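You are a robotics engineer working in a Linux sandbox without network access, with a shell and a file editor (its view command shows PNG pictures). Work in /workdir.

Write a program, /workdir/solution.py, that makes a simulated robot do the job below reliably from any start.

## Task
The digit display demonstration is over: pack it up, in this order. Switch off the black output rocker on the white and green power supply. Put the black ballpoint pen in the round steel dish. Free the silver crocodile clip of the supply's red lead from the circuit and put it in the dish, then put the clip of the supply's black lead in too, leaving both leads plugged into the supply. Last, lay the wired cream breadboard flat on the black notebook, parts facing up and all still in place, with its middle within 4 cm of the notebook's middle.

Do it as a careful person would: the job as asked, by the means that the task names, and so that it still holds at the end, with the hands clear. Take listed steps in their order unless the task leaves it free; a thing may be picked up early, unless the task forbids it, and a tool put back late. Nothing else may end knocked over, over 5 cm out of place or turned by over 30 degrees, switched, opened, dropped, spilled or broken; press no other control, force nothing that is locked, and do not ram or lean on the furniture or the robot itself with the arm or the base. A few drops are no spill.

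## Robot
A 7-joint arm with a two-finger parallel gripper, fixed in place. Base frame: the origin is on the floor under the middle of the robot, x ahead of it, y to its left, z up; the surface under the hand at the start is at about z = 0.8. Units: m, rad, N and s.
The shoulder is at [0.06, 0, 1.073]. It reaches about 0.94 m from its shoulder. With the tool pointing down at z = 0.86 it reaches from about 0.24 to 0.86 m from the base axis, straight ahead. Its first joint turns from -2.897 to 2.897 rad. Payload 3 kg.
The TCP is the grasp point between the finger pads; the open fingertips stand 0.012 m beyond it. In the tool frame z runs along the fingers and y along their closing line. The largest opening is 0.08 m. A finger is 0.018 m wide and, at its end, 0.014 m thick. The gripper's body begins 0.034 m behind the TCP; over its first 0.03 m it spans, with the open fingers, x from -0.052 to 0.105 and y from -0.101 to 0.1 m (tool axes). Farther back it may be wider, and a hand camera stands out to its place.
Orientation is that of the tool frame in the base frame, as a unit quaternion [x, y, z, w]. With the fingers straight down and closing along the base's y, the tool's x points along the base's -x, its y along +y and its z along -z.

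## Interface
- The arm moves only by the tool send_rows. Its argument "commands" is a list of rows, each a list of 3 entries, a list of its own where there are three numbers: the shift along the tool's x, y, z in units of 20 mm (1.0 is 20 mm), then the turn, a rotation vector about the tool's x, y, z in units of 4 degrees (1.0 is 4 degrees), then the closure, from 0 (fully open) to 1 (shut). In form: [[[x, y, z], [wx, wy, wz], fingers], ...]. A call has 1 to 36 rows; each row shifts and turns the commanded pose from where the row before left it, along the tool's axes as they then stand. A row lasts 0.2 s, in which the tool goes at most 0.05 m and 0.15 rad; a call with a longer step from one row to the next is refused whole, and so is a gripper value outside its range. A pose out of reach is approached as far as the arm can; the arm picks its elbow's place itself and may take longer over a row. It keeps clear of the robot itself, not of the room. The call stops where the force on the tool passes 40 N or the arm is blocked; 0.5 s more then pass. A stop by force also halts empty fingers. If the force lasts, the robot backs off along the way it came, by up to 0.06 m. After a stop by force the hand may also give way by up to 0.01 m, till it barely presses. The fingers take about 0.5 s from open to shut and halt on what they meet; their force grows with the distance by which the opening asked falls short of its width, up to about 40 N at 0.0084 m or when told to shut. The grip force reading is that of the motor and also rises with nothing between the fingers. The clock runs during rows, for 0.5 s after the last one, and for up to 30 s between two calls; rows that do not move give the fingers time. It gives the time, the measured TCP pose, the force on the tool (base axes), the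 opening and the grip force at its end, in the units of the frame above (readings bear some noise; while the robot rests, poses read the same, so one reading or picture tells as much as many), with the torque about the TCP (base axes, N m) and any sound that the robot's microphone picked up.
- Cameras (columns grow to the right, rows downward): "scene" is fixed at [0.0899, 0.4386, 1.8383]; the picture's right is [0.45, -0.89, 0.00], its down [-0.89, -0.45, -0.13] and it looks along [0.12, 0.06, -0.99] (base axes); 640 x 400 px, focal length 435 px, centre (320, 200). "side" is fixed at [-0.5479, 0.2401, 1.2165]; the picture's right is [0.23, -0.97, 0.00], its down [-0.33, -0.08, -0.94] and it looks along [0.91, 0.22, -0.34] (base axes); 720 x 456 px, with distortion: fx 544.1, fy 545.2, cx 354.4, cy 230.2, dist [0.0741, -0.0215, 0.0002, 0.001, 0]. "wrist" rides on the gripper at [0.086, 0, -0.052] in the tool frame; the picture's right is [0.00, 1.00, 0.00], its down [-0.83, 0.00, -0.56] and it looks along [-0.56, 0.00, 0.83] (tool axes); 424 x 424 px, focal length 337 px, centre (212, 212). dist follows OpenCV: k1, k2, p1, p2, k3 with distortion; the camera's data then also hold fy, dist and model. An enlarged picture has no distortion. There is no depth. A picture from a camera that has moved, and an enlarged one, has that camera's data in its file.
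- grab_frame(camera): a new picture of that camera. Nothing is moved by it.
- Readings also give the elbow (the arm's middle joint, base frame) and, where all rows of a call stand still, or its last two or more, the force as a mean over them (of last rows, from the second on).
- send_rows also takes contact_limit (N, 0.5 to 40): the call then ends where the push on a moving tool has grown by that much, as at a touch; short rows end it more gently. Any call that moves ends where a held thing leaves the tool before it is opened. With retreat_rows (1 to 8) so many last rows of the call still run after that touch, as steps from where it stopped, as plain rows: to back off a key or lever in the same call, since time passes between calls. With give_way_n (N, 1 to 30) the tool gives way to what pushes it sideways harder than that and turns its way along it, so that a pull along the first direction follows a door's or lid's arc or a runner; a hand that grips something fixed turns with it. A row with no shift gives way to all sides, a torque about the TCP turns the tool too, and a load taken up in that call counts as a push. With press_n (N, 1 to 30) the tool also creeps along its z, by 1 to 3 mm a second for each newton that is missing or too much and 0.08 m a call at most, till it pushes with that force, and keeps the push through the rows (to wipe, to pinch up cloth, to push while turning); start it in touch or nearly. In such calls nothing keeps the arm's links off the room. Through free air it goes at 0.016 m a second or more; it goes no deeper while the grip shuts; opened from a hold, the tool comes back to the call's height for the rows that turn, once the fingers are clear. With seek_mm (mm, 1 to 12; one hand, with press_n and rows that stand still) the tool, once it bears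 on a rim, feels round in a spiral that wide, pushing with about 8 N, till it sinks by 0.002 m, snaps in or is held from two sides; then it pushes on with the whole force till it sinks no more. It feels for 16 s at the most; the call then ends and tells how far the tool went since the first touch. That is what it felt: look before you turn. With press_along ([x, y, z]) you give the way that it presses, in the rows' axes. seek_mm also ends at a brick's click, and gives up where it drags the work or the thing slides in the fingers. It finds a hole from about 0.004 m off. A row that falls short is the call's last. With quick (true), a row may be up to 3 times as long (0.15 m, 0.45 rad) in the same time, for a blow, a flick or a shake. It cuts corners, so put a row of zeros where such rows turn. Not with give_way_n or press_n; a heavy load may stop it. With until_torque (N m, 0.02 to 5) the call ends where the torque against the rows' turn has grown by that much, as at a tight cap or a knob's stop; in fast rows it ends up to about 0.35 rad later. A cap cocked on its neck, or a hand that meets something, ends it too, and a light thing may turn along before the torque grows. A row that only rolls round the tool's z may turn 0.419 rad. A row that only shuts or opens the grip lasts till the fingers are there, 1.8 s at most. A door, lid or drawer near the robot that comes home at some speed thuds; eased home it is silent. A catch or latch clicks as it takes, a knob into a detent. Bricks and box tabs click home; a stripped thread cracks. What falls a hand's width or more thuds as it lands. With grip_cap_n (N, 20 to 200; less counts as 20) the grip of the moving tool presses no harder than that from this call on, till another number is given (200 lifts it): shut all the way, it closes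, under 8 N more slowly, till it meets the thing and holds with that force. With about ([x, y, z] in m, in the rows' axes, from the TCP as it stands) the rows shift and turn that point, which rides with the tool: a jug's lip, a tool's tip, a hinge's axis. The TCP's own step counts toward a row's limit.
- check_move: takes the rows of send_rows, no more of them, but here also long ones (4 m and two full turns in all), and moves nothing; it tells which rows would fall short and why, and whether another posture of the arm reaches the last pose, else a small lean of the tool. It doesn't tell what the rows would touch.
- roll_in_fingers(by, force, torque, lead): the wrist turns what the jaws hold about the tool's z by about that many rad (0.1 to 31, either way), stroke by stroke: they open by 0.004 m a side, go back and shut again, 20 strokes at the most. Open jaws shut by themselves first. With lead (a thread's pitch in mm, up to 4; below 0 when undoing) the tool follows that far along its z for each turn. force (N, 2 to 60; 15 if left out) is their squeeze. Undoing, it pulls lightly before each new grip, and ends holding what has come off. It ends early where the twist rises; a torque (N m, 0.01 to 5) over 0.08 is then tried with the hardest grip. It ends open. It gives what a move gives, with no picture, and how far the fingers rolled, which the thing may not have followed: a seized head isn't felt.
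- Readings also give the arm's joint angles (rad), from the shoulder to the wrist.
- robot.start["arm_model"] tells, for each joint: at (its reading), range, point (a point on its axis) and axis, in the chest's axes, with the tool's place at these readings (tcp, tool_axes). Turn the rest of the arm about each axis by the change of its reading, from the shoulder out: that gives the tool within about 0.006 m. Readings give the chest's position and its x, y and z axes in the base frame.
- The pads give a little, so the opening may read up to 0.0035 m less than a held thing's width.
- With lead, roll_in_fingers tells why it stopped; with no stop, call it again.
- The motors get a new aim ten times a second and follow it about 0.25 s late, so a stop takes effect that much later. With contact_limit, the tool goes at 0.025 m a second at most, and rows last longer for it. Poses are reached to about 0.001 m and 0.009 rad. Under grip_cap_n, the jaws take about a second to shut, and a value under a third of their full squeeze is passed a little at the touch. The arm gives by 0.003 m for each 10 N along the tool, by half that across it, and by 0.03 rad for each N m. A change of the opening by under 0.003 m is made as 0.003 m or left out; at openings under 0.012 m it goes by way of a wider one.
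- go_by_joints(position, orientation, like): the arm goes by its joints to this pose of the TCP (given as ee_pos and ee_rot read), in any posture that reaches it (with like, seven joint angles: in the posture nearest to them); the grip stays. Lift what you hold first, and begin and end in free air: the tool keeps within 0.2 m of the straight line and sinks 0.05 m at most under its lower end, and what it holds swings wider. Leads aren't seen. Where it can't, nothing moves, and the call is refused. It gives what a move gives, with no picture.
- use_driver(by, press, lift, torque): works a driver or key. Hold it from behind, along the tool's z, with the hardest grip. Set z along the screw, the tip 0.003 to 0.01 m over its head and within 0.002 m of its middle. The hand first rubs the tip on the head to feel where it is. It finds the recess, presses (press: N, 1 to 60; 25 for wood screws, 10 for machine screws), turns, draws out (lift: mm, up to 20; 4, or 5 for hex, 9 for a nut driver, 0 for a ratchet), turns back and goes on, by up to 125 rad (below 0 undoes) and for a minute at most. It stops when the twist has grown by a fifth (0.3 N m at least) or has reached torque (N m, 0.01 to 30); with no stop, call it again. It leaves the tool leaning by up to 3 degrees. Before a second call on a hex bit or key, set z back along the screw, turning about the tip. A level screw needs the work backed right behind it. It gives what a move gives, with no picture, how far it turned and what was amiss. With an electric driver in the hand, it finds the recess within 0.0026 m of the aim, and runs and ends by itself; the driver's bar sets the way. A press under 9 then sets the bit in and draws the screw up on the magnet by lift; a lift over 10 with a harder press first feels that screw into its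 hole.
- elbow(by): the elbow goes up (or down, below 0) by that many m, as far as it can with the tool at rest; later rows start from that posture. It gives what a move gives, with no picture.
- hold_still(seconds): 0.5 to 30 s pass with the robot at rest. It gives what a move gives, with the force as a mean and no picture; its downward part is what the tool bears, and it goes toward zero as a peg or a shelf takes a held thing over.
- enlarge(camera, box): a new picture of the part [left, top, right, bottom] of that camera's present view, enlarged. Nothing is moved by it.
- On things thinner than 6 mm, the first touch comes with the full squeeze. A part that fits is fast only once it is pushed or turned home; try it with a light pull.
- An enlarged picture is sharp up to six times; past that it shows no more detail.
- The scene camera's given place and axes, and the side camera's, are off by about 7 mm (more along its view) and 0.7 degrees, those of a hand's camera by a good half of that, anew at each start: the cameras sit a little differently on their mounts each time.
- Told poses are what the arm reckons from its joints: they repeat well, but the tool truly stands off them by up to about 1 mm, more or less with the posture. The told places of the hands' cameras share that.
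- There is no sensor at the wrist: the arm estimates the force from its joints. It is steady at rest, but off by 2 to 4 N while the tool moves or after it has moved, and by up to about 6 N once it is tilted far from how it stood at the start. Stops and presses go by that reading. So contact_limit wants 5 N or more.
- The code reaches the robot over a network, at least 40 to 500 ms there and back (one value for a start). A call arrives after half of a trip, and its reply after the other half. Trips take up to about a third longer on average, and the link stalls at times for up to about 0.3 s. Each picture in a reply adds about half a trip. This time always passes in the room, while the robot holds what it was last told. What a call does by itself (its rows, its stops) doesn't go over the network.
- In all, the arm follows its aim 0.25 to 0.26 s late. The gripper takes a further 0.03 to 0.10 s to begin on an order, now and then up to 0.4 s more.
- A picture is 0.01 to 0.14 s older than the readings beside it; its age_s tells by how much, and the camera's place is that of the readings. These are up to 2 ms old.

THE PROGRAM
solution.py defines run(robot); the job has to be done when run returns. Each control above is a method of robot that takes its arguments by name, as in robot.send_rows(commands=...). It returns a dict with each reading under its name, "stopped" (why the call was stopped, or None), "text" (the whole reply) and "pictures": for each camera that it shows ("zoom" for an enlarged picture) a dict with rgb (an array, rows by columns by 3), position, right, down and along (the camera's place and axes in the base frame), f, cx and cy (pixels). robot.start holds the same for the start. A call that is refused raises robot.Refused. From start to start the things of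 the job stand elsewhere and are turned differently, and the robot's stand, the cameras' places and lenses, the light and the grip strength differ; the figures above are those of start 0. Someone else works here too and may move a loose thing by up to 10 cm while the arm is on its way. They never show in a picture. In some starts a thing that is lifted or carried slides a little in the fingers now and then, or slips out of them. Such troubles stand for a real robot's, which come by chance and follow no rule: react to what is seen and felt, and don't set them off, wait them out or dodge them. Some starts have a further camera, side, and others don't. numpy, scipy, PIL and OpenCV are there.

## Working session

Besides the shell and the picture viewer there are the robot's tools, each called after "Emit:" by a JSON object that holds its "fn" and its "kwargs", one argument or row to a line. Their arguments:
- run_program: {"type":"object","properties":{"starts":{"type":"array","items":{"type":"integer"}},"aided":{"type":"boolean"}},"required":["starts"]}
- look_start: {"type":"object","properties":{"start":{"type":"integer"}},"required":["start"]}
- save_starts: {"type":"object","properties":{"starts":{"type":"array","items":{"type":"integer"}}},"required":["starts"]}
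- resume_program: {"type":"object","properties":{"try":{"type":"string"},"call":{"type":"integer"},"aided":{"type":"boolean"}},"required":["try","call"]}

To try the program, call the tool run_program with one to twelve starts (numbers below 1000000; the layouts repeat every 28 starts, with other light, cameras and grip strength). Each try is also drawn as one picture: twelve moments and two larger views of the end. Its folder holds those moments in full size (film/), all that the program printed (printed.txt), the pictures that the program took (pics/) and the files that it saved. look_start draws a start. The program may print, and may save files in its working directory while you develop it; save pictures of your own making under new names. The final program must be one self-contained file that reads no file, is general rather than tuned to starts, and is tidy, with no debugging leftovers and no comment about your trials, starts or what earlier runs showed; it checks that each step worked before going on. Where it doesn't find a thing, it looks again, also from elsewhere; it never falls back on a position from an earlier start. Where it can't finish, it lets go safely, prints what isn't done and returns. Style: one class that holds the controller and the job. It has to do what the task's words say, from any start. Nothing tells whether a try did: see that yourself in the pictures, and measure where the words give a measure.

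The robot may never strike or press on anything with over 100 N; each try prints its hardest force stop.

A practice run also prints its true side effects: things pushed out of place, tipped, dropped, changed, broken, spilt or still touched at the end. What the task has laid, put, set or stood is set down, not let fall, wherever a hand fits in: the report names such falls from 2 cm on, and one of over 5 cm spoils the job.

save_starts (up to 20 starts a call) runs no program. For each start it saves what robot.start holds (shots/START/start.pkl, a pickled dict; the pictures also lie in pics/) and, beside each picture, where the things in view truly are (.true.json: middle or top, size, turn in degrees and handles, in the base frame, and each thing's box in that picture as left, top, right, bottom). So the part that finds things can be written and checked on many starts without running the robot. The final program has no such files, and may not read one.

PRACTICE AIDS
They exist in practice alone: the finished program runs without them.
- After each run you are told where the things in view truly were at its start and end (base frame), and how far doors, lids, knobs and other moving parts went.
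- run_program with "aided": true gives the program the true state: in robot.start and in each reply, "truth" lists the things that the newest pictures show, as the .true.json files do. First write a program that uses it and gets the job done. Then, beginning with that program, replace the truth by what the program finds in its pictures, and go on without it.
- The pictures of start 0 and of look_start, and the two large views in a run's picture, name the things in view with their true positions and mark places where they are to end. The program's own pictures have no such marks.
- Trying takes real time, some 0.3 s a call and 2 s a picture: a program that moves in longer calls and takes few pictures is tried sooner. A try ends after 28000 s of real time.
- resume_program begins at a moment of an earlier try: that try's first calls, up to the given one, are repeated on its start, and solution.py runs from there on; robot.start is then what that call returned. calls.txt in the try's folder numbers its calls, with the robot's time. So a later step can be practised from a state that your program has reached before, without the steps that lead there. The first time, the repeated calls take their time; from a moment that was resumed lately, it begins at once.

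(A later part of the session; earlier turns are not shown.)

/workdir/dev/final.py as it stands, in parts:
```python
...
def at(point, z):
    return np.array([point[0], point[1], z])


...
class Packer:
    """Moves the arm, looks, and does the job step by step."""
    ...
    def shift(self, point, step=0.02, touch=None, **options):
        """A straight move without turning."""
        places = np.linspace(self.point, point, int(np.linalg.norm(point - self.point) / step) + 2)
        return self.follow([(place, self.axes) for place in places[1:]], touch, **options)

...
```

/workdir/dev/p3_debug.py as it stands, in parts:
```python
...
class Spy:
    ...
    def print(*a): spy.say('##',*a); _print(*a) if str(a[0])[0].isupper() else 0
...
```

```bash
cd /workdir && sed -n 415,570p dev/p2_job.py && cat dev/p3_debug.py && cat dev/mk.sh dev/lg.sh
```

```text
        """Lifts a clip; pinching its lever opens the jaws. Gives the spot and flip of the grip."""
        near = self.site if name == "red clip" else on(self.known["supply"], (0.1, -0.2, -PANEL_HEIGHT))
        clip, shape, views = self.examine(name, self.find(name, near))
        biting = name == "red clip" and apart(clip, self.known["board"]) < 0.15
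        spot, point, heading, pitch, flip = self.clip_grip(
            clip, shape["side"], [CLIP_LEVER] if biting else CLIP_SPOTS, views)
        print("grip", name, clip, shape["side"], spot, round(wrap(heading - flip - clip[3]) / DEG), round(pitch / DEG), round(flip))
        self.fingers(0.026)
        self.grasp(name, point, heading, pitch, (0.0015, 0.009 if biting else 0.013), 20)
        self.shift(point + (0.001 if biting else 0.013) * UP, 0.005)
        back = self.point - (0.015 if biting else 0.025 - spot) * unit(clip[3])
        if biting or (spot < 0.01 and self.clearance(back, self.axes) > 0.008):
            require(self.shift(back, 0.005, touch=LEAD_PULL), f"the {name} does not come free")
        require(self.shift(at(self.point, CARRY), 0.012, touch=LEAD_PULL), f"the {name} is caught")
        self.shift(self.in_front(self.point), touch=LEAD_PULL)
        return spot, flip

    def lay_aside(self):
        """Lays the black lead out to the far side, so that the red one cannot wind round it."""
        spot, flip = self.take_clip("black clip")
        front = self.known["supply"][3] - np.pi / 2
        way = front + min(wrap(self.lane() - front), 0) - 24 * DEG
        goal = at(self.sockets(), CARRY) + 0.43 * unit(way)
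        while apart(goal, MAST) < 0.285:
            goal -= 0.005 * unit(way)
        goal += spot * unit(way)
        heading = nearest_heading(goal, way + flip)
        for short in (0.2, 0.0):
            self.move(goal - short * unit(way), heading, touch=LEAD_PULL)
            require(apart(self.point, goal) < short + 0.08, "the black lead is caught")
        self.shift(at(self.point - 0.01 * unit(way), BENCH + 0.03), 0.01)
        self.let_go()
        return True

    def stow_clip(self, name, side):
        """Lays a clip on one side of the pen, its nose away from the supply."""
        if self.in_dish(name):
            return True
        spot, flip = self.take_clip(name)
        for _ in range(4):
            dish, ahead = self.known["dish"], unit(self.lane())
            heading = nearest_heading(dish, self.lane() + flip)
            goal = at(dish, CARRY) + 0.033 * side * np.cross(UP, ahead) + 0.01 * ahead
            entry = goal - 0.14 * ahead
            # Going past the goal and back leaves slack, so that the lead does not pull the clip out.
            slack = np.clip(LEAD_LENGTH + spot - apart(goal, self.sockets()), 0, 0.03)
            if self.move(entry, heading, touch=LEAD_PULL):
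                self.move(goal + slack * ahead, heading, touch=LEAD_PULL)
            if apart(self.point, goal + slack * ahead) > slack + 0.02:
                if apart(self.point, dish) < 0.13:
                    self.shift(entry)
                raise RuntimeError(f"the lead of the {name} is caught")
            if self.dish_stayed():
                break
        goal += min((self.point - goal) @ ahead - 0.005, 0) * ahead
        self.move(at(goal, BENCH + 0.058), heading, step=0.01)
        self.move(at(goal, BENCH + 0.029), heading, step=0.002, touch=5)
        self.release()
        return False

    def keep_dish_filled(self):
        """Puts back whatever a later lead has dragged out of the dish."""
        return self.stow_pen() and self.stow_clip("red clip", 1) and self.stow_clip("black clip", -1)

    def draw_near(self, board, by):
        """Slides the board toward the robot, with the fingertips on a bare part of it."""
        spot = on(board, (0.05, -BOARD_WIDTH / 2, 0))
        heading, pitch = bearing(spot) + np.pi, 22 * DEG
        press = spot - hand_axes(heading, pitch) @ LEANING_TIP
        self.fingers(0)
        self.travel(at(press, CRUISE), heading, pitch)
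        self.move(press + 0.012 * UP, heading, pitch, 0.012)
        self.move(press - 0.004 * UP, heading, pitch, 0.003, touch=6)
        self.shift(self.point + by * unit(heading), 0.008, press_n=8, press_along=(-UP @ self.axes).tolist())
        self.shift(at(self.point, CRUISE))

    def board_route(self, board, notebook):
        """The hand's poses (point, heading) that bring the board over the notebook.

        The board ends as nearly along the notebook as the wrist and the dish allow.
        """
        outline, options = border(BOARD_OUTLINE, (0,), 12), []
        for swing, flip in itertools.product(np.arange(-110, 111, 2) * DEG, (0, np.pi)):
            end = np.array([*notebook[:2], board[2], board[3] + swing, 0])
            turned = np.r_[0.3 * board[:3] + 0.7 * end[:3], end[3:]]
            route = [(on(pose, BOARD_GRIP), pose[3] + flip) for pose in (board, turned, end)]
            if all(wrist_allows(*stop) for stop in route):
                poses = np.r_[np.linspace(board, turned, 8), np.linspace(turned, end, 4)]
                gap = min(np.linalg.norm((on(pose, outline) - self.known["dish"][:3])[:, :2], axis=1).min()
                          for pose in poses) - DISH_RIM
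                askew = abs(wrap(2 * (end[3] - notebook[3]))) / 2
                options.append((askew ** 2 + 0.15 * abs(swing) + 50 * max(0.025 - gap, 0), route))
        return min(options, key=lambda option: option[0])[1]

    def shelve_board(self):
        """Lays the board on the middle of the notebook."""
        notebook = self.find("notebook", on(self.site, (0.1, -0.3, 0.0)))
        board = facing_away(self.find("board", self.site))
        if apart(board, notebook) < 0.025:
            return True
        point = on(board, BOARD_GRIP)
        if stretch(point, hand_axes(board[3])) > ARM_SPAN:
            self.draw_near(board, apart(point, SHOULDER) - 0.77)
            return False
        self.travel(at(point, CRUISE), self.board_route(board, notebook)[0][1])
        board, score = refine(SHAPES["board"][0], board, [self.hand_view(0.15)])
        require(score > LEAST_SCORE["board"], "the board has moved")
        (point, heading), *onward = self.board_route(board, notebook)
        fingers = on(board, BOARD_GRIP + patch(-12, 12, -57, 57, 2, 5))
        over_notebook = (abs(within(notebook, fingers)[:, :2]) < (0.105, 0.08)).all(1).any()
        point[2] = LOWEST + NOTEBOOK_HEIGHT * over_notebook
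        self.grasp("board", point, heading, 0.0, (0.048, 0.06), 200)
        height = LOWEST + 0.04
        self.shift(at(point, height), 0.01)
        drift = np.zeros(3)
        for point, heading in onward:
            for seen in self.scene_sightings("notebook", notebook[:3]):
                if 0.03 < apart(seen, notebook) < 0.13:
                    drift = at(seen - notebook, 0.0)
            self.move(at(point + drift, height), heading, step=0.02)
        self.shift(at(self.point, LOWEST + NOTEBOOK_HEIGHT + 0.005), 0.004, touch=8)
        self.shift(at(self.point, LOWEST + NOTEBOOK_HEIGHT), 0.001, touch=6)
        self.release(0.03)
        return False

    def attempt(self, step, *arguments):
        """Repeats a step till it sees its own work done."""
        self.setbacks = 0
        for _ in range(8):
            try:
                if step(*arguments):
                    return True
            except (RuntimeError, self.robot.Refused) as trouble:
                print(f"Trying again: {trouble}")
                self.setbacks += 1
                self.let_go()
        return False

    def run(self):
        steps = [("look over the bench", self.survey),
                 ("switch off the output", self.switch_off),
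                 ("put the pen in the dish", self.stow_pen),
                 ("clear the black lead off the red one", self.lay_aside),
                 ("put the red lead's clip in the dish", self.stow_clip, "red clip", 1),
                 ("put the black lead's clip in the dish", self.stow_clip, "black clip", -1),
                 ("see that all three stay in the dish", self.keep_dish_filled),
                 ("lay the breadboard on the notebook", self.shelve_board)]
        while steps and self.attempt(*steps[0][1:]):
            steps.pop(0)
        print("Not done: " + "; ".join(step[0] for step in steps) if steps else "All packed up.")


def run(robot):
    Packer(robot).run()


# ---- DEBUG
import pickle, traceback
np.set_printoptions(precision=4, suppress=True, linewidth=200)
class Spy:
    def __init__(s, r):
        s.r=r; s.start=r.start; s.Refused=r.Refused; s.T={}; s.log=[]; s.n=0; s.out=open('log.txt','w'); s.note(r.start); s.state=r.start; s.p=None
    def note(s,x):
        tr=x.get('truth')
        if tr:
            for t in (tr['things'] if isinstance(tr,dict) else tr):
                o=s.T.get(t['name']); s.T[t['name']]=t
                if o and t['name'] in('ballpoint pen','steel parts dish','notebook','wired breadboard','red lead alligator clip','black lead alligator clip','bench power supply') and np.linalg.norm(np.subtract(o['centre'],t['centre']))>.004: s.say('   TRUE',t['name'],o['centre'],'->',t['centre'],t.get('yaw'),t.get('tilt'))
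    def say(s,*a): _print(*a,file=s.out,flush=True)
    def __getattr__(s,k):
        def f(**kw):
            x=getattr(s.r,k)(**kw); s.n+=1; s.note(x)
            who='/'.join(fr.name for fr in traceback.extract_stack()[:-1] if hasattr(Packer,fr.name) and fr.name not in('run','attempt','follow','picture'))
            if k in('send_rows','go_by_joints'):
                s.state=x; s.say(s.n,who,np.array(x['ee_pos']),'h%.0f'%(heading_of(Rotation.from_quat(x['ee_rot']).as_matrix())/DEG),'F',np.round(x['wrist_force'],1),'w',x['width'],(x['stopped'] or '')[:90],'q%.1f,%.1f'%tuple(x['joint angles'][0:3:2]),'SHORT '+x['out of reach, approached as far as the arm can'] if 'out of reach, approached as far as the arm can' in x else '')
            for c,p in x.get('pictures',{}).items():
                s.log.append(dict(n=s.n,who=who,cam=c,pic=p,T=dict(s.T),state={q:s.state[q] for q in('ee_pos','ee_rot','width','elbow')},known=dict(s.p.known))); s.say(s.n,who,'PIC',c,len(s.log)-1)
            return x
        return f
_print=print; _search=search; _refine=refine
def run(robot):
    global print, search, refine
    spy=Spy(robot); p=spy.p=Packer(spy)
    def print(*a): spy.say('##',*a); _print(*a) if str(a[0])[0].isupper() else 0
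    def search(name,*a,**k):
        F=_search(name,*a,**k); spy.say('   search',([n for n in SHAPES if SHAPES[n] is name]+['stowed '+name[0]['key'][0]])[0],[round(f[0],2) for f in F[:4]],F[0][1] if F else ''); return F
    def refine(shape,pose,views,in_space=False):
        r=_refine(shape,pose,views,in_space)
        if traceback.extract_stack()[-2].name not in('search','<genexpr>'): spy.say('   refine',r[0],round(r[1],2))
        return r
    ex=p.examine
    def examine(name,pose):
        r=ex(name,pose); t=spy.T.get({'pen':'ballpoint pen'}.get(name,name.replace(' ',' lead alligator ')))
        spy.say('   examined',name,r[0],'%.2f'%match(r[1],r[0][None],r[2])[0],'err',np.round(-1000*within(r[0],t['centre']),1) if t else ''); return r
    p.examine=examine
    try: p.run()
    finally:
        try:
            if 'dish' in p.known: p.scene_view(p.known['dish'][:3],.11)
            p.scene_view()
        except Exception as e: spy.say(e)
        pickle.dump(dict(log=spy.log,mount=p.mount,bench=p.bench,shift=p.scene_shift,T=spy.T),open('data.pkl','wb'))
cd /workdir; cat dev/p1_head.py dev/p2_job.py > dev/final.py; if [ "$1" = final ]; then cp dev/final.py solution.py; else cat dev/final.py dev/p3_debug.py > solution.py; fi; python3 -c "import solution"
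# lg.sh RUNGLOB PATTERN [grep opts]
g=$1; p=$2; shift; shift
for d in runs/$g; do echo "== $d"; grep -E "$@" "$p" $d/log.txt | sed -E 's/overlook\///; s/travel\///; s/\/hand_view//; s/likely_places\/scene_sightings\///; s/the force on the tool changed.*/touch/; s/; the commanded.*//; s/ +/ /g; s/ lead alligator//; s/ 0\. +\]/]/' | cut -c1-150; done
```

```bash
cd /workdir && ls runs | tail -12 && sh dev/lg.sh '019_start122' 'slipped' -B8 | cut -c1-220
```

```text
014_start119
014_start120
015_start119
016_start119
017_start119
018_start119
019_start119
019_start122
019_start123
019_start124
019_start127
019_start139
== runs/019_start122
185 shelve_board/move [0.7916 0.2265 0.882 ] h-46 F [ 0.8 -1.5 0.5] w 0.08 q0.5,-0.3 
186 shelve_board PIC wrist 53
 refine [0.7661 0.2927 0.8085 5.4978] 0.87
187 shelve_board/grasp/move [0.7929 0.2276 0.8814] h-45 F [ 0.1 -2.1 1.4] w 0.08 q0.5,-0.3 
188 shelve_board/grasp/move [0.7932 0.2271 0.8338] h-45 F [ 0.4 0.1 -0.2] w 0.08 q0.5,-0.3 
189 shelve_board/grasp/move [0.7918 0.2276 0.8129] h-45 F [0.9 0.8 0.5] w 0.08 q0.5,-0.3 
190 shelve_board/grasp/fingers [0.7921 0.2278 0.813 ] h-45 F [ 0.1 -0.4 0.2] w 0.0546 q0.5,-0.3 
191 shelve_board/shift [0.793 0.2273 0.8547] h-45 F [-1.1 -0.2 -0.8] w 0.0 stopped in row 5: the held thing left the tool
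## Trying again: the board slipped out
--
207 shelve_board/grasp/move [0.7934 0.2277 0.8126] h-45 F [-0.1 -2.2 1.5] w 0.0798 q0.5,-0.3 
208 shelve_board/grasp/fingers [0.7933 0.228 0.8126] h-45 F [-1.6 -1.9 2.7] w 0.0546 q0.5,-0.3 
 TRUE wired breadboard [0.766, 0.293, 0.804] -> [0.767, 0.293, 0.845] -45.0 0
209 shelve_board/shift [0.7936 0.2276 0.8532] h-45 F [-0.5 -1. -1.2] w 0.0546 q0.5,-0.3 
210 shelve_board/scene_sightings/scene_view PIC scene 58
 search notebook [0.92, 0.92, 0.92, 0.76] [ 0.5942 -0.0129 0.813 1.7663]
 TRUE wired breadboard [0.767, 0.293, 0.845] -> [0.718, 0.215, 0.804] -55.0 0
211 shelve_board/move [0.7119 0.1175 0.8538] h-60 F [ 0.6 -0.3 0.9] w 0.0 stopped in row 8: the held thing left the tool
## Trying again: the board slipped out
--
221 shelve_board/move [0.7316 0.1469 0.8825] h-56 F [-1.1 -0.5 0.6] w 0.08 q0.6,-0.5 
222 shelve_board PIC wrist 62
 refine [0.7191 0.2156 0.8085 5.3171] 0.87
223 shelve_board/grasp/move [0.7333 0.1461 0.8825] h-55 F [-0.2 -0.2 1.3] w 0.08 q0.6,-0.5 
224 shelve_board/grasp/move [0.7338 0.1471 0.8346] h-55 F [-1. -1.3 -1. ] w 0.08 q0.6,-0.4 
225 shelve_board/grasp/move [0.7329 0.1462 0.8128] h-55 F [ 0.3 -0.1 0.8] w 0.08 q0.6,-0.4 
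226 shelve_board/grasp/fingers [0.733 0.1464 0.8133] h-55 F [-1. -0.3 1.1] w 0.0546 q0.6,-0.4 
227 shelve_board/shift [0.7334 0.1467 0.8479] h-55 F [-0.8 -1. -1.1] w 0.0 stopped in row 5: the held thing left the tool
## Trying again: the board slipped out
```

```bash
cd /workdir && grep -c "slipped" runs/*/log.txt | grep -v ":0" ; sh dev/lg.sh '019_start122' '.' | sed -n '/^18[0-9] /,$p' | head -110; ls runs/019_start122; cat runs/019_start122/printed.txt
```

```text
runs/013_start103/log.txt:1
runs/014_start119/log.txt:1
runs/019_start122/log.txt:3
180 shelve_board/find/move [ 0.5945 -0.0119 1.0511] h45 F [-0.6 -0.9 0.8] w 0.08 q0.3,-0.3 
181 shelve_board/find PIC wrist 51
 search notebook [0.96, 0.96, 0.96, 0.78] [ 0.5865 -0.0133 0.813 1.7558]
182 shelve_board/find/move [0.667 0.1941 0.9986] h44 F [-0.1 -2.1 -0.1] w 0.08 q0.4,-0.1 
183 shelve_board/find PIC wrist 52
 search board [0.87, 0.6, 0.6, 0.6] [0.7659 0.2925 0.8085 2.3444]
184 shelve_board/move [0.7123 0.1481 0.882 ] h-45 F [ 0.5 -0.2 0.5] w 0.08 q0.6,-0.4 
185 shelve_board/move [0.7916 0.2265 0.882 ] h-46 F [ 0.8 -1.5 0.5] w 0.08 q0.5,-0.3 
186 shelve_board PIC wrist 53
 refine [0.7661 0.2927 0.8085 5.4978] 0.87
187 shelve_board/grasp/move [0.7929 0.2276 0.8814] h-45 F [ 0.1 -2.1 1.4] w 0.08 q0.5,-0.3 
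188 shelve_board/grasp/move [0.7932 0.2271 0.8338] h-45 F [ 0.4 0.1 -0.2] w 0.08 q0.5,-0.3 
189 shelve_board/grasp/move [0.7918 0.2276 0.8129] h-45 F [0.9 0.8 0.5] w 0.08 q0.5,-0.3 
190 shelve_board/grasp/fingers [0.7921 0.2278 0.813 ] h-45 F [ 0.1 -0.4 0.2] w 0.0546 q0.5,-0.3 
191 shelve_board/shift [0.793 0.2273 0.8547] h-45 F [-1.1 -0.2 -0.8] w 0.0 stopped in row 5: the held thing left the tool
## Trying again: the board slipped out
192 let_go/release/fingers [0.7929 0.2273 0.855 ] h-45 F [-1. 0.3 -1. ] w 0.0199 q0.5,-0.3 
193 let_go/release/shift [0.7926 0.2274 0.8817] h-45 F [ 0.3 -1.5 -0.2] w 0.0199 q0.5,-0.3 
194 shelve_board/find/fingers [0.7927 0.2273 0.8818] h-45 F [ 0.3 -1.5 -0.3] w 0.0798 q0.5,-0.3 
195 shelve_board/find/shift [0.7118 0.1481 0.8808] h-45 F [-1.3 -0.8] w 0.0798 q0.5,-0.4 
196 shelve_board/find/move [ 0.5868 -0.0133 1.0502] h45 F [-0.9 0.3 0.5] w 0.0798 q0.3,-0.3 
197 shelve_board/find PIC wrist 54
 search notebook [0.96, 0.96, 0.95, 0.95] [ 0.5866 -0.0135 0.813 1.7506]
198 shelve_board/find/move [0.7113 0.1483 1.0001] h45 F [0.9 0.4 0.9] w 0.0798 q0.4,-0.2 
199 shelve_board/find PIC wrist 55
 search board [0.83, 0.6, 0.6, 0.59] [0.7676 0.2928 0.8085 2.3562]
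 search board [0.87, 0.87, 0.61, 0.61] [0.7605 0.2829 0.8215 2.368]
200 shelve_board/find/move [0.6687 0.1915 0.999 ] h44 F [-0.3 -1. -0.2] w 0.0798 q0.4,-0.2 
201 shelve_board/find PIC wrist 56
 search board [0.87, 0.63, 0.6, 0.6] [0.766 0.2928 0.8085 2.3523]
 search board [0.82, 0.82, 0.61, 0.6] [0.7565 0.284 0.8215 2.364]
202 shelve_board/move [0.7115 0.1476 0.8825] h-45 F [ 1.6 -0.8 -1.1] w 0.0798 q0.6,-0.4 
203 shelve_board/move [0.7919 0.2274 0.8823] h-45 F [0.2 0.4 1.1] w 0.0798 q0.5,-0.3 
204 shelve_board PIC wrist 57
 refine [0.7666 0.2926 0.8085 5.5056] 0.87
205 shelve_board/grasp/move [0.7944 0.2279 0.8816] h-45 F [-0.3 1. 2.1] w 0.0798 q0.5,-0.3 
206 shelve_board/grasp/move [0.7942 0.2275 0.8343] h-45 F [-0.3 -1.1 -0.2] w 0.0798 q0.5,-0.3 
207 shelve_board/grasp/move [0.7934 0.2277 0.8126] h-45 F [-0.1 -2.2 1.5] w 0.0798 q0.5,-0.3 
208 shelve_board/grasp/fingers [0.7933 0.228 0.8126] h-45 F [-1.6 -1.9 2.7] w 0.0546 q0.5,-0.3 
 TRUE wired breadboard [0.766, 0.293, 0.804] -> [0.767, 0.293, 0.845] -45.0 0
209 shelve_board/shift [0.7936 0.2276 0.8532] h-45 F [-0.5 -1. -1.2] w 0.0546 q0.5,-0.3 
210 shelve_board/scene_sightings/scene_view PIC scene 58
 search notebook [0.92, 0.92, 0.92, 0.76] [ 0.5942 -0.0129 0.813 1.7663]
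 TRUE wired breadboard [0.767, 0.293, 0.845] -> [0.718, 0.215, 0.804] -55.0 0
211 shelve_board/move [0.7119 0.1175 0.8538] h-60 F [ 0.6 -0.3 0.9] w 0.0 stopped in row 8: the held thing left the tool
## Trying again: the board slipped out
212 let_go/release/fingers [0.712 0.1173 0.8537] h-60 F [ 0.6 -0.5 0.6] w 0.0199 q0.6,-0.4 
213 let_go/release/shift [0.711 0.117 0.8824] h-60 F [ 0.7 -1.5 -0.4] w 0.0199 q0.6,-0.5 
214 shelve_board/find/fingers [0.7109 0.117 0.882 ] h-60 F [ 0.3 -1.4 -0.5] w 0.08 q0.6,-0.5 
215 shelve_board/find/move [ 0.5865 -0.014 1.0503] h45 F [-0.6 -0.1 2.7] w 0.08 q0.4,-0.4 
216 shelve_board/find PIC wrist 59
 search notebook [0.96, 0.96, 0.95, 0.78] [ 0.5871 -0.0128 0.813 1.7558]
217 shelve_board/find/move [0.7121 0.117 1. ] h44 F [0. 0.2 0.2] w 0.08 q0.4,-0.3 
218 shelve_board/find PIC wrist 60
 search board [0.86, 0.6, 0.59, 0.59] [0.7188 0.2155 0.8085 2.1716]
 search board [0.84, 0.6, 0.6, 0.58] [0.7155 0.2082 0.8215 2.1834]
219 shelve_board/find/move [0.6831 0.1793 0.9986] h45 F [ 1.2 -0.8 -1.5] w 0.08 q0.5,-0.2 
220 shelve_board/find PIC wrist 61
 search board [0.89, 0.89, 0.59, 0.59] [0.7179 0.2156 0.8085 2.1716]
 search board [0.85, 0.85, 0.59, 0.59] [0.713 0.2109 0.8215 2.1886]
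221 shelve_board/move [0.7316 0.1469 0.8825] h-56 F [-1.1 -0.5 0.6] w 0.08 q0.6,-0.5 
222 shelve_board PIC wrist 62
 refine [0.7191 0.2156 0.8085 5.3171] 0.87
223 shelve_board/grasp/move [0.7333 0.1461 0.8825] h-55 F [-0.2 -0.2 1.3] w 0.08 q0.6,-0.5 
224 shelve_board/grasp/move [0.7338 0.1471 0.8346] h-55 F [-1. -1.3 -1. ] w 0.08 q0.6,-0.4 
225 shelve_board/grasp/move [0.7329 0.1462 0.8128] h-55 F [ 0.3 -0.1 0.8] w 0.08 q0.6,-0.4 
226 shelve_board/grasp/fingers [0.733 0.1464 0.8133] h-55 F [-1. -0.3 1.1] w 0.0546 q0.6,-0.4 
227 shelve_board/shift [0.7334 0.1467 0.8479] h-55 F [-0.8 -1. -1.1] w 0.0 stopped in row 5: the held thing left the tool
## Trying again: the board slipped out
228 let_go/release/fingers [0.7335 0.1467 0.8479] h-55 F [-1.4 -1.2 -1.1] w 0.0199 q0.6,-0.4 
229 let_go/release/shift [0.7332 0.1466 0.8822] h-55 F [ 0.3 0. -1.4] w 0.0199 q0.6,-0.5 
230 shelve_board/find/fingers [0.7332 0.1466 0.882 ] h-55 F [ 0.1 0. -1.4] w 0.08 q0.6,-0.5 
231 shelve_board/find/move [ 0.5872 -0.013 1.0505] h45 F [-0.1 -1.1 0.5] w 0.08 q0.4,-0.4 
232 shelve_board/find PIC wrist 63
 search notebook [0.96, 0.96, 0.96, 0.95] [ 0.5866 -0.0132 0.813 1.7558]
233 shelve_board/find/move [0.7238 0.1362 0.9993] h44 F [-0.7 -0.6 0.6] w 0.08 q0.5,-0.3 
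234 shelve_board/find PIC wrist 64
 search board [0.88, 0.61, 0.61, 0.6] [0.7203 0.2166 0.8085 2.1756]
 search board [0.89, 0.61, 0.6, 0.59] [0.7164 0.2099 0.8215 2.1926]
235 shelve_board/find/move [0.6828 0.176 0.9995] h45 F [ 0.7 -1.3 -0.1] w 0.08 q0.5,-0.3 
236 shelve_board/find PIC wrist 65
 search board [0.89, 0.89, 0.59, 0.58] [0.7185 0.2155 0.8085 2.1769]
 search board [0.86, 0.86, 0.86, 0.59] [0.7135 0.2105 0.8215 2.1886]
237 shelve_board/move [0.7335 0.1482 0.8813] h-55 F [-2. -0.1 0.5] w 0.08 q0.6,-0.5 
238 shelve_board PIC wrist 66
 refine [0.7197 0.2167 0.8085 5.3185] 0.87
239 shelve_board/grasp/move [0.7343 0.1478 0.8819] h-56 F [-2.1 0.3 0.1] w 0.08 q0.6,-0.5 
240 shelve_board/grasp/move [0.7343 0.1478 0.8335] h-55 F [ 0. -1.4 0.1] w 0.08 q0.6,-0.5 
241 shelve_board/grasp/move [0.7343 0.1475 0.8132] h-56 F [-0.5 -0.4 -1.1] w 0.08 q0.6,-0.4 
242 shelve_board/grasp/fingers [0.7341 0.1474 0.8134] h-55 F [-0.8 -0.8 -1.3] w 0.0546 q0.6,-0.4 
 TRUE wired breadboard [0.719, 0.217, 0.804] -> [0.719, 0.217, 0.844] -55.0 0
243 shelve_board/shift [0.7341 0.1479 0.8529] h-56 F [-1.7 -2.2 -2.5] w 0.0546 q0.6,-0.5 
244 shelve_board/scene_sightings/scene_view PIC scene 67
 search notebook [0.77, 0.77, 0.73, 0.73] [ 0.6032 -0.0707 0.813 1.7122]
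 TRUE wired breadboard [0.72, 0.217, 0.844] -> [0.626, 0.055, 0.845] -75.0 0
245 shelve_board/move [ 0.6172 -0.0147 0.854 ] h-75 F [-0.4 -1.1 -3. ] w 0.0546 q0.6,-0.6 
246 shelve_board/scene_sightings/scene_view PIC scene 68
 search notebook [0.72, 0.72, 0.72, 0.71] [0.3548 0.3721 0.813 0.7365]
 TRUE wired breadboard [0.626, 0.055, 0.845] -> [0.586, -0.013, 0.845] -75.0 0
247 shelve_board/move [ 0.576 -0.083 0.853] h-76 F [-0.3 -1.3 -1.1] w 0.0546 q0.6,-0.7 
 TRUE wired breadboard [0.586, -0.013, 0.845] -> [0.586, -0.013, 0.823] -75.0 1
248 shelve_board/shift [ 0.576 -0.0828 0.8315] h-76 F [-0.2 -1.6 -1.4] w 0.0546 q0.5,-0.6 
 TRUE wired breadboard [0.586, -0.013, 0.823] -> [0.587, -0.012, 0.817] -75.0 0
249 shelve_board/shift [ 0.5769 -0.0822 0.8262] h-76 F [-0.6 -1.3 -1.7] w 0.0546 q0.5,-0.6 
250 shelve_board/release/fingers [ 0.5769 -0.0822 0.8263] h-76 F [-0.2 -0.7 -0.6] w 0.0796 q0.5,-0.6 
251 shelve_board/release/shift [ 0.5757 -0.0826 0.8817] h-76 F [ 0.3 -0.8 0.1] w 0.0796 q0.6,-0.7 
252 shelve_board/find/move [ 0.5871 -0.0126 1.0505] h45 F [ 0.1 -0.9 -0.1] w 0.0796 q0.5,-0.5 
253 shelve_board/find/straighten [ 0.5871 -0.0123 1.0507] h45 F [-0.4 -1.2 -0.4] w 0.0796 q0.3,-0.3 
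254 shelve_board/find PIC wrist 69
 search notebook [0.88, 0.88, 0.76, 0.75] [ 0.5863 -0.0128 0.813 1.7575]
calls.txt
data.pkl
film
film.png
log.txt
pics
printed.txt
solution.py
Trying again: the board slipped out
Trying again: the board slipped out
Trying again: the board slipped out
All packed up.
```

```bash
cd /workdir && sed -n '188,193p' runs/019_start122/calls.txt | cut -c1-300; python3 - <<'E'
import json,glob
f=sorted(glob.glob('shots/0/**/*scene*.true.json',recursive=True))[0]
t=json.load(open(f)); t=t['things'] if isinstance(t,dict) else t
for x in t: print(x['name'],x.get('centre'),x.get('size'))
E
sh dev/lg.sh '019_start1[23][39]' 'stopped' | grep -v touch
```

```text
188 344.9 s send_rows
189 346.6 s send_rows
190 348.7 s send_rows
191 350.3 s send_rows
192 351.9 s send_rows
193 353.2 s send_rows
supply output switch [0.342, 0.781, 0.87] None
ballpoint pen [0.418, 0.441, 0.811] [0.128, 0.013, 0.015]
steel parts dish [0.021, 0.486, 0.821] [0.15, 0.146, 0.042]
red lead alligator clip [0.364, 0.467, 0.803] [0.011, 0.073, 0.007]
black lead alligator clip [0.252, 0.715, 0.803] [0.011, 0.073, 0.007]
wired breadboard [0.483, 0.504, 0.804] [0.233, 0.109, 0.008]
notebook [0.364, 0.218, 0.806] [0.155, 0.21, 0.013]
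calculator clear key [0.518, 0.248, 0.816] None
calculator zero key [0.534, 0.232, 0.816] None
calculator equals key [0.55, 0.216, 0.816] None
calculator one key [0.534, 0.264, 0.816] None
calculator two key [0.55, 0.248, 0.816] None
calculator plus key [0.566, 0.199, 0.816] None
calculator three key [0.566, 0.232, 0.816] None
calculator four key [0.549, 0.28, 0.816] None
calculator minus key [0.582, 0.215, 0.816] None
== runs/019_start123
26 switch_off/move [0.7371 0.0116 0.8854] h-180 F [ 0.8 -1.7 1.5] w 0.0 stopped in row 11: the force on the tool passed its limit at 40 N (the reading
== runs/019_start139
34 switch_off/move [-0.0087 0.7864 0.8856] h-90 F [ 1.1 -2.4 4.2] w 0.0 stopped in row 12: the force on the tool passed its limit at 40 N (the reading
```

```bash
cd /workdir && sh dev/lg.sh '019_start*' 'SHORT|Trying' ; sh dev/lg.sh '019_start123' 'switch_off' | head -30;  sh dev/lg.sh '019_start139' 'switch_off' | head -30
```

```text
== runs/019_start119
== runs/019_start122
## Trying again: the board slipped out
## Trying again: the board slipped out
## Trying again: the board slipped out
== runs/019_start123
== runs/019_start124
== runs/019_start127
== runs/019_start139
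== runs/019_start123
17 switch_off/find/scene_view PIC scene 6
18 switch_off/find/move [0.5084 0.0788 1.0601] h-0 F [ 0.1 -2.2 0.9] w 0.08 q-0.2,0.4 
19 switch_off/find PIC wrist 7
20 switch_off/move [0.5098 0.0658 0.9658] h-179 F [-0.7 -1.4 -0.2] w 0.08 q0.2,-0.2 
21 switch_off/move [0.7315 0.0653 0.965 ] h-180 F [ 0.9 -0.9 0.1] w 0.08 q0.2,-0.1 
22 switch_off PIC wrist 8
23 switch_off/fingers [0.7312 0.065 0.9648] h-180 F [ 1.4 -0.5 1.1] w 0.0 q0.2,-0.1 
24 switch_off/move [0.7371 0.0117 0.9187] h-180 F [0.6 0.2 0.3] w 0.0 q0.1,-0.0 
25 switch_off/move [0.7369 0.0102 0.8942] h-180 F [ 1.1 -0.4 0.4] w 0.0 q0.0,-0.0 
26 switch_off/move [0.7371 0.0116 0.8854] h-180 F [ 0.8 -1.7 1.5] w 0.0 stopped in row 11: the force on the tool passed its limit at 40 N (the reading
27 switch_off/shift [0.737 0.0102 0.9187] h-180 F [ 0.2 -1.3 -1.7] w 0.0 q0.0,-0.0 
28 switch_off/move [0.7314 0.0656 0.9658] h-180 F [-0.1 -0.5 1.2] w 0.0 q0.2,-0.1 
29 switch_off PIC wrist 9
30 switch_off/shift [0.5086 0.0659 0.9652] h-180 F [ 1.4 -1.6 -0.4] w 0.0 q0.2,-0.1 
== runs/019_start139
18 switch_off/find/scene_view PIC scene 6
19 switch_off/find/move [-0.0868 0.5598 1.0606] h90 F [1.3 2.] w 0.08 q1.4,0.5 
20 switch_off/find/straighten [-0.0867 0.5597 1.0603] h90 F [-0.2 -0.8 0.9] w 0.08 q1.6,0.2 
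21 switch_off/find PIC wrist 7
22 switch_off/move [-0.0658 0.56 0.9662] h-90 F [0.3 1.1 1.3] w 0.08 q1.4,0.4 
23 switch_off/move [-0.065 0.779 0.9666] h-90 F [-0.1 0.5 -1.4] w 0.08 q1.5,0.3 
24 switch_off PIC wrist 8
25 switch_off/fingers [-0.0649 0.7788 0.9664] h-90 F [-0.8 1.8 -2.2] w 0.0 q1.5,0.3 
26 switch_off/move [-0.0102 0.788 0.9196] h-90 F [ 0.9 -0.2 0.3] w 0.0 q1.4,0.3 
27 switch_off/move [-0.0077 0.7871 0.8935] h-90 F [ 0.4 -0.1 1. ] w 0.0 q1.4,0.3 
28 switch_off/move [-0.008 0.7876 0.8891] h-90 F [ 2.7 -2.7 8.9] w 0.0 q1.5,0.2 
29 switch_off/shift [-0.0094 0.787 0.9131] h-90 F [ 0.3 1.1 -0.1] w 0.0 q1.4,0.3 
30 switch_off/move [-0.065 0.7786 0.9666] h-90 F [-1.4 1.5 0.5] w 0.0 q1.5,0.3 
31 switch_off PIC wrist 9
32 switch_off/move [-0.0079 0.7875 0.9188] h-90 F [-0.4 -0.3 0.3] w 0.0 q1.4,0.3 
33 switch_off/move [-0.0098 0.7874 0.8943] h-90 F [-0.8 -1.2 1.1] w 0.0 q1.5,0.2 
34 switch_off/move [-0.0087 0.7864 0.8856] h-90 F [ 1.1 -2.4 4.2] w 0.0 stopped in row 12: the force on the tool passed its limit at 40 N (the reading
35 switch_off/shift [-0.009 0.787 0.9182] h-90 F [-0.5 -0.1 0.1] w 0.0 q1.4,0.3 
36 switch_off/move [-0.065 0.7796 0.9657] h-90 F [0.4 3.3 1. ] w 0.0 q1.5,0.3 
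37 switch_off PIC wrist 10
38 switch_off/shift [-0.0669 0.5605 0.9663] h-90 F [-1.7 2.2 1.2] w 0.0 q1.4,0.3 
```

```bash
cd /workdir && grep -o -E "^[0-9]+ [a-z_/]+ .*passed its limit at [0-9]+ N" runs/*/log.txt | sed -E 's/F \[.*stopped//' | cut -c1-170; python3 - <<'E'
import json,glob
f=sorted(glob.glob('shots/0/**/*scene*.true.json',recursive=True))[0]
t=json.load(open(f)); t=t['things'] if isinstance(t,dict) else t
print([x['name'] for x in t])
E
```

```text
runs/010_start104/log.txt:32 switch_off/move [0.0925 0.8839 0.8857] h-90  in row 10: the force on the tool passed its limit at 40 N
runs/010_start106/log.txt:161 shelve_board/move [0.3938 0.277  0.828 ] h-59  in row 7: the force on the tool passed its limit at 40 N
runs/010_start88/log.txt:25 switch_off/move [0.5488 0.5634 0.8858] h-134  in row 9: the force on the tool passed its limit at 40 N
runs/010_start97/log.txt:33 switch_off/move [0.1414 0.7833 0.885 ] h-89  in row 8: the force on the tool passed its limit at 40 N
runs/012_start108/log.txt:85 stow_clip/move [0.129  0.3591 0.8273] h102  in row 12: the force on the tool passed its limit at 40 N
runs/013_start103/log.txt:31 switch_off/move [0.0937 0.7837 0.8846] h-90  in row 13: the force on the tool passed its limit at 40 N
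runs/013_start112/log.txt:26 switch_off/move [0.3382 0.7726 0.8858] h-135  in row 11: the force on the tool passed its limit at 40 N
runs/019_start123/log.txt:26 switch_off/move [0.7371 0.0116 0.8854] h-180  in row 11: the force on the tool passed its limit at 40 N
runs/019_start139/log.txt:34 switch_off/move [-0.0087  0.7864  0.8856] h-90  in row 12: the force on the tool passed its limit at 40 N
['supply output switch', 'ballpoint pen', 'steel parts dish', 'red lead alligator clip', 'black lead alligator clip', 'wired breadboard', 'notebook', 'calculator clear key', 'calculator zero key', 'calculator equals key', 'calculator one key', 'calculator two key', 'calculator plus key', 'calculator three key', 'calculator four key', 'calculator minus key']
```

```bash
cd /workdir && cat dev/final.py > solution.py && cat >> solution.py <<'E'


def run(robot):
    p=Packer(robot); p.closure=1.0
    start=p.point; ax=p.axes
    for k in range(1,13):
        p.state=robot.send_rows(commands=[[((np.array([0,0,-0.001]))@ax/0.02).tolist(),[0,0,0],1]]+[[[0,0,0],[0,0,0],1]]*2)
        print(k,p.state['ee_pos'],p.state['wrist_force'],p.state.get('heard'),p.state['stopped'])
        if p.state['stopped']: print(p.state['text']); break
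E
```

```text
(no output)
```

Emit:
{"fn": "resume_program", "kwargs": {
  "try": "019_start123",
  "call": 25,
  "aided": true
}}

```text
start 123: the program ran to its end; ended at 56 s after 12 calls; force stops 0; side effects: supply output is still touched; picture: runs/020_start123/film.png
truly, at the start (base frame, m): supply output switch middle [0.744, 0.01, 0.87], turned to 10.0 degrees (shut -10.0, open 10.0); ballpoint pen middle [0.558, -0.284, 0.811], turned -167.0 degrees; steel parts dish middle [0.341, -0.174, 0.821], turned -75.0 degrees; red lead alligator clip middle [0.538, -0.227, 0.803], turned -104.0 degrees; black lead alligator clip middle [0.563, -0.092, 0.804], turned 126.0 degrees; wired breadboard middle [0.648, -0.285, 0.804], turned -90.0 degrees; notebook middle [0.289, -0.406, 0.806], turned -110.0 degrees; black lead clip jaw middle [0.543, -0.099, 0.804], turned to -2.2 degrees (shut 0.0, open 21.0); red lead clip jaw middle [0.557, -0.238, 0.804], turned to 0.0 degrees (shut 0.0, open 21.0); pen click button middle [0.491, -0.299, 0.804], slid to -0.0 (shut 0.0, open 0.006); supply wire middle [0.582, -0.242, 0.807], turned -90.0 degrees; red supply lead middle [0.561, -0.012, 0.814]; ten-way switch block middle [0.62, -0.257, 0.81], turned -90.0 degrees; black supply lead middle [0.603, -0.021, 0.815]; ground wire middle [0.638, -0.238, 0.808], turned -90.0 degrees; large unused loop jumper middle [0.601, -0.313, 0.813], turned -90.0 degrees
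truly, at the end (base frame, m): supply output switch middle [0.744, 0.01, 0.87], turned to -10.0 degrees (shut -10.0, open 10.0); ballpoint pen middle [0.558, -0.284, 0.811], turned -167.0 degrees; steel parts dish middle [0.341, -0.174, 0.821], turned -75.0 degrees; red lead alligator clip middle [0.538, -0.227, 0.803], turned -104.0 degrees; black lead alligator clip middle [0.563, -0.092, 0.804], turned 126.0 degrees; wired breadboard middle [0.648, -0.285, 0.804], turned -90.0 degrees; notebook middle [0.289, -0.406, 0.806], turned -110.0 degrees; black supply lead plug middle [0.734, 0.063, 0.874], turned -90.0 degrees; current limit selector middle [0.781, 0.046, 0.873], turned to 80.0 degrees (shut 0.0, open 120.0); red supply lead plug middle [0.734, 0.097, 0.874], turned -90.0 degrees; bench power supply middle [0.79, 0.08, 0.834], turned -90.0 degrees; voltage selector middle [0.781, 0.114, 0.873], turned to 80.0 degrees (shut 0.0, open 160.0); supply mains switch middle [0.744, 0.148, 0.87], turned to 10.0 degrees (shut -10.0, open 10.0); loose thirty-nine ohm resistor middle [0.78, -0.1, 0.801], turned -152.0 degrees; black supply lead middle [0.603, -0.021, 0.815]; red supply lead middle [0.561, -0.012, 0.814]
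truly, parts that move: supply output switch turns from -10 (shut) to 10 (open) degrees: 10 at the start, -10 to 10 on the way, -10 at the end; black lead clip jaw turns from 0 (shut) to 21 (open) degrees: -2.2 at the start, -2.2 to -2.2 on the way, -2.2 at the end; red lead clip jaw turns from 0 (shut) to 21 (open) degrees: 0 at the start, 0 to 0 on the way, 0 at the end; pen click button slides from 0 (shut) to 6 (open) mm: -0 at the start, -0 to -0 on the way, -0 at the end; supply mains switch turns from -10 (shut) to 10 (open) degrees: 10 at the start, 10 to 10 on the way, 10 at the end; current limit selector turns from 0 (shut) to 120 (open) degrees: 80 at the start, 80 to 80 on the way, 80 at the end; voltage selector turns from 0 (shut) to 160 (open) degrees: 80 at the start, 80 to 80 on the way, 80 at the end; bench lamp head turns from 0 (shut) to 45 (open) degrees: -0 at the start, -0 to -0 on the way, -0 at the end
1 [0.7365, 0.0102, 0.8933] [0.5, 0.5, -0.1] None None
2 [0.7366, 0.0102, 0.8934] [0.3, 0.5, -0.2] None None
3 [0.7367, 0.0102, 0.8924] [0.1, -0.4, 0.0] None None
4 [0.7368, 0.0101, 0.8911] [0.0, -0.9, -0.2] None None
5 [0.7369, 0.0103, 0.8902] [0.3, -0.7, 0.3] None None
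6 [0.7369, 0.0103, 0.8892] [0.1, -1.0, 0.4] None None
7 [0.7369, 0.0103, 0.8889] [0.5, -1.3, 2.3] None None
8 [0.7368, 0.0103, 0.8884] [-0.1, -1.4, 4.3] None None
9 [0.7372, 0.0103, 0.8884] [-1.6, -1.6, 5.4] None None
10 [0.7372, 0.0102, 0.8854] [0.1, -0.8, 1.2] click None
11 [0.7372, 0.0102, 0.8854] [0.8, -0.8, 2.7] None None
12 [0.7372, 0.0102, 0.8854] [0.1, -0.8, 4.5] None None
```

```bash
cd /workdir && cat dev/final.py > solution.py && cat >> solution.py <<'E'


def run(robot):
    print(robot.start['text'][:900])
E
```

```text
(no output)
```

Emit:
{"fn": "resume_program", "kwargs": {
  "try": "019_start123",
  "call": 26,
  "aided": true
}}

```text
start 123: the program ran to its end; ended at 44 s after 0 calls; force stops 1, the hardest at 40 N; side effects: none; picture: runs/021_start123/film.png
truly, at the start (base frame, m): supply output switch middle [0.744, 0.01, 0.87], turned to 10.0 degrees (shut -10.0, open 10.0); ballpoint pen middle [0.558, -0.284, 0.811], turned -167.0 degrees; steel parts dish middle [0.341, -0.174, 0.821], turned -75.0 degrees; red lead alligator clip middle [0.538, -0.227, 0.803], turned -104.0 degrees; black lead alligator clip middle [0.563, -0.092, 0.804], turned 126.0 degrees; wired breadboard middle [0.648, -0.285, 0.804], turned -90.0 degrees; notebook middle [0.289, -0.406, 0.806], turned -110.0 degrees; black lead clip jaw middle [0.543, -0.099, 0.804], turned to -2.2 degrees (shut 0.0, open 21.0); red lead clip jaw middle [0.557, -0.238, 0.804], turned to 0.0 degrees (shut 0.0, open 21.0); pen click button middle [0.491, -0.299, 0.804], slid to -0.0 (shut 0.0, open 0.006); supply wire middle [0.582, -0.242, 0.807], turned -90.0 degrees; red supply lead middle [0.561, -0.012, 0.814]; ten-way switch block middle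 [0.62, -0.257, 0.81], turned -90.0 degrees; black supply lead middle [0.603, -0.021, 0.815]; ground wire middle [0.638, -0.238, 0.808], turned -90.0 degrees; large unused loop jumper middle [0.601, -0.313, 0.813], turned -90.0 degrees
truly, at the end (base frame, m): supply output switch middle [0.744, 0.01, 0.87], turned to -10.0 degrees (shut -10.0, open 10.0); ballpoint pen middle [0.558, -0.284, 0.811], turned -167.0 degrees; steel parts dish middle [0.341, -0.174, 0.821], turned -75.0 degrees; red lead alligator clip middle [0.538, -0.227, 0.803], turned -104.0 degrees; black lead alligator clip middle [0.563, -0.092, 0.804], turned 126.0 degrees; wired breadboard middle [0.648, -0.285, 0.804], turned -90.0 degrees; notebook middle [0.289, -0.406, 0.806], turned -110.0 degrees; black supply lead plug middle [0.734, 0.063, 0.874], turned -90.0 degrees; current limit selector middle [0.781, 0.046, 0.873], turned to 80.0 degrees (shut 0.0, open 120.0); red supply lead plug middle [0.734, 0.097, 0.874], turned -90.0 degrees; bench power supply middle [0.79, 0.08, 0.834], turned -90.0 degrees; voltage selector middle [0.781, 0.114, 0.873], turned to 80.0 degrees (shut 0.0, open 160.0); supply mains switch middle [0.744, 0.148, 0.87], turned to 10.0 degrees (shut -10.0, open 10.0); loose thirty-nine ohm resistor middle [0.78, -0.1, 0.801], turned -152.0 degrees; black supply lead middle [0.603, -0.021, 0.815]; red supply lead middle [0.561, -0.012, 0.814]
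truly, parts that move: supply output switch turns from -10 (shut) to 10 (open) degrees: 10 at the start, -10 to 10 on the way, -10 at the end; black lead clip jaw turns from 0 (shut) to 21 (open) degrees: -2.2 at the start, -2.2 to -2.2 on the way, -2.2 at the end; red lead clip jaw turns from 0 (shut) to 21 (open) degrees: 0 at the start, 0 to 0 on the way, 0 at the end; pen click button slides from 0 (shut) to 6 (open) mm: -0 at the start, -0 to -0 on the way, -0 at the end; current limit selector turns from 0 (shut) to 120 (open) degrees: 80 at the start, 80 to 80 on the way, 80 at the end; voltage selector turns from 0 (shut) to 160 (open) degrees: 80 at the start, 80 to 80 on the way, 80 at the end; supply mains switch turns from -10 (shut) to 10 (open) degrees: 10 at the start, 10 to 10 on the way, 10 at the end
t: 44.4
ee_pos: [0.7372, 0.0114, 0.8854]
ee_rot: [0.979, 0.001, 0.205, -0.002]
wrist_force: [0.8, -1.7, 1.5]
ft_torque: [0.09, -0.06, 0.16]
width: 0.0
finger_force: 0.1
joint angles: [0.042, 0.513, -0.023, 2.023, 0.024, 0.194, -3.143]
elbow: [0.2871, 0.008, 1.308]
joints allow a turn about the tool's z of: [5.934, -1.222]
chest position: [-0.0, -0.0, 1.0729]
chest axes: [[1.0, 0.0, 0.0], [0.0, 1.0, 0.0], [0.0, 0.0, 1.0]]
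heard: click
stops so far: 1, the hardest at 40 N
stopped in row 11: the force on the tool passed its limit at 40 N (the readings are from after the stop); the commanded pose is now the measured one
```

```bash
cd /workdir && cat dev/final.py > solution.py && cat >> solution.py <<'E'


def run(robot):
    p=Packer(robot); p.closure=1.0
    p.shift(at(p.point,0.8839),0.0004,touch=9)
    print(p.state['ee_pos'],p.state['wrist_force'],p.state.get('heard'),p.state['stopped'])
E
```

```text
(no output)
```

Emit:
{"fn": "resume_program", "kwargs": {
  "try": "019_start123",
  "call": 25
}}

```text
start 123: the program ran to its end; ended at 47 s after 1 calls; force stops 0; side effects: supply output is still touched; picture: runs/022_start123/film.png
truly, at the start (base frame, m): supply output switch middle [0.744, 0.01, 0.87], turned to 10.0 degrees (shut -10.0, open 10.0); ballpoint pen middle [0.558, -0.284, 0.811], turned -167.0 degrees; steel parts dish middle [0.341, -0.174, 0.821], turned -75.0 degrees; red lead alligator clip middle [0.538, -0.227, 0.803], turned -104.0 degrees; black lead alligator clip middle [0.563, -0.092, 0.804], turned 126.0 degrees; wired breadboard middle [0.648, -0.285, 0.804], turned -90.0 degrees; notebook middle [0.289, -0.406, 0.806], turned -110.0 degrees; black lead clip jaw middle [0.543, -0.099, 0.804], turned to -2.2 degrees (shut 0.0, open 21.0); red lead clip jaw middle [0.557, -0.238, 0.804], turned to 0.0 degrees (shut 0.0, open 21.0); pen click button middle [0.491, -0.299, 0.804], slid to -0.0 (shut 0.0, open 0.006); supply wire middle [0.582, -0.242, 0.807], turned -90.0 degrees; red supply lead middle [0.561, -0.012, 0.814]; ten-way switch block middle [0.62, -0.257, 0.81], turned -90.0 degrees; black supply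 lead middle [0.603, -0.021, 0.815]; ground wire middle [0.638, -0.238, 0.808], turned -90.0 degrees; large unused loop jumper middle [0.601, -0.313, 0.813], turned -90.0 degrees
truly, at the end (base frame, m): supply output switch middle [0.744, 0.01, 0.87], turned to -10.0 degrees (shut -10.0, open 10.0); ballpoint pen middle [0.558, -0.284, 0.811], turned -167.0 degrees; steel parts dish middle [0.341, -0.174, 0.821], turned -75.0 degrees; red lead alligator clip middle [0.538, -0.227, 0.803], turned -104.0 degrees; black lead alligator clip middle [0.563, -0.092, 0.804], turned 126.0 degrees; wired breadboard middle [0.648, -0.285, 0.804], turned -90.0 degrees; notebook middle [0.289, -0.406, 0.806], turned -110.0 degrees; black supply lead plug middle [0.734, 0.063, 0.874], turned -90.0 degrees; current limit selector middle [0.781, 0.046, 0.873], turned to 80.0 degrees (shut 0.0, open 120.0); red supply lead plug middle [0.734, 0.097, 0.874], turned -90.0 degrees; bench power supply middle [0.79, 0.08, 0.834], turned -90.0 degrees; voltage selector middle [0.781, 0.114, 0.873], turned to 80.0 degrees (shut 0.0, open 160.0); supply mains switch middle [0.744, 0.148, 0.87], turned to 10.0 degrees (shut -10.0, open 10.0); loose thirty-nine ohm resistor middle [0.78, -0.1, 0.801], turned -152.0 degrees; black supply lead middle [0.603, -0.021, 0.815]; red supply lead middle [0.561, -0.012, 0.814]
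truly, parts that move: supply output switch turns from -10 (shut) to 10 (open) degrees: 10 at the start, -10 to 10 on the way, -10 at the end; black lead clip jaw turns from 0 (shut) to 21 (open) degrees: -2.2 at the start, -2.2 to -2.2 on the way, -2.2 at the end; red lead clip jaw turns from 0 (shut) to 21 (open) degrees: 0 at the start, 0 to 0 on the way, 0 at the end; pen click button slides from 0 (shut) to 6 (open) mm: -0 at the start, -0 to -0 on the way, -0 at the end; current limit selector turns from 0 (shut) to 120 (open) degrees: 80 at the start, 80 to 80 on the way, 80 at the end; voltage selector turns from 0 (shut) to 160 (open) degrees: 80 at the start, 80 to 80 on the way, 80 at the end; supply mains switch turns from -10 (shut) to 10 (open) degrees: 10 at the start, 10 to 10 on the way, 10 at the end
[0.7363, 0.0101, 0.8851] [0.4, -0.7, 4.4] click None
```

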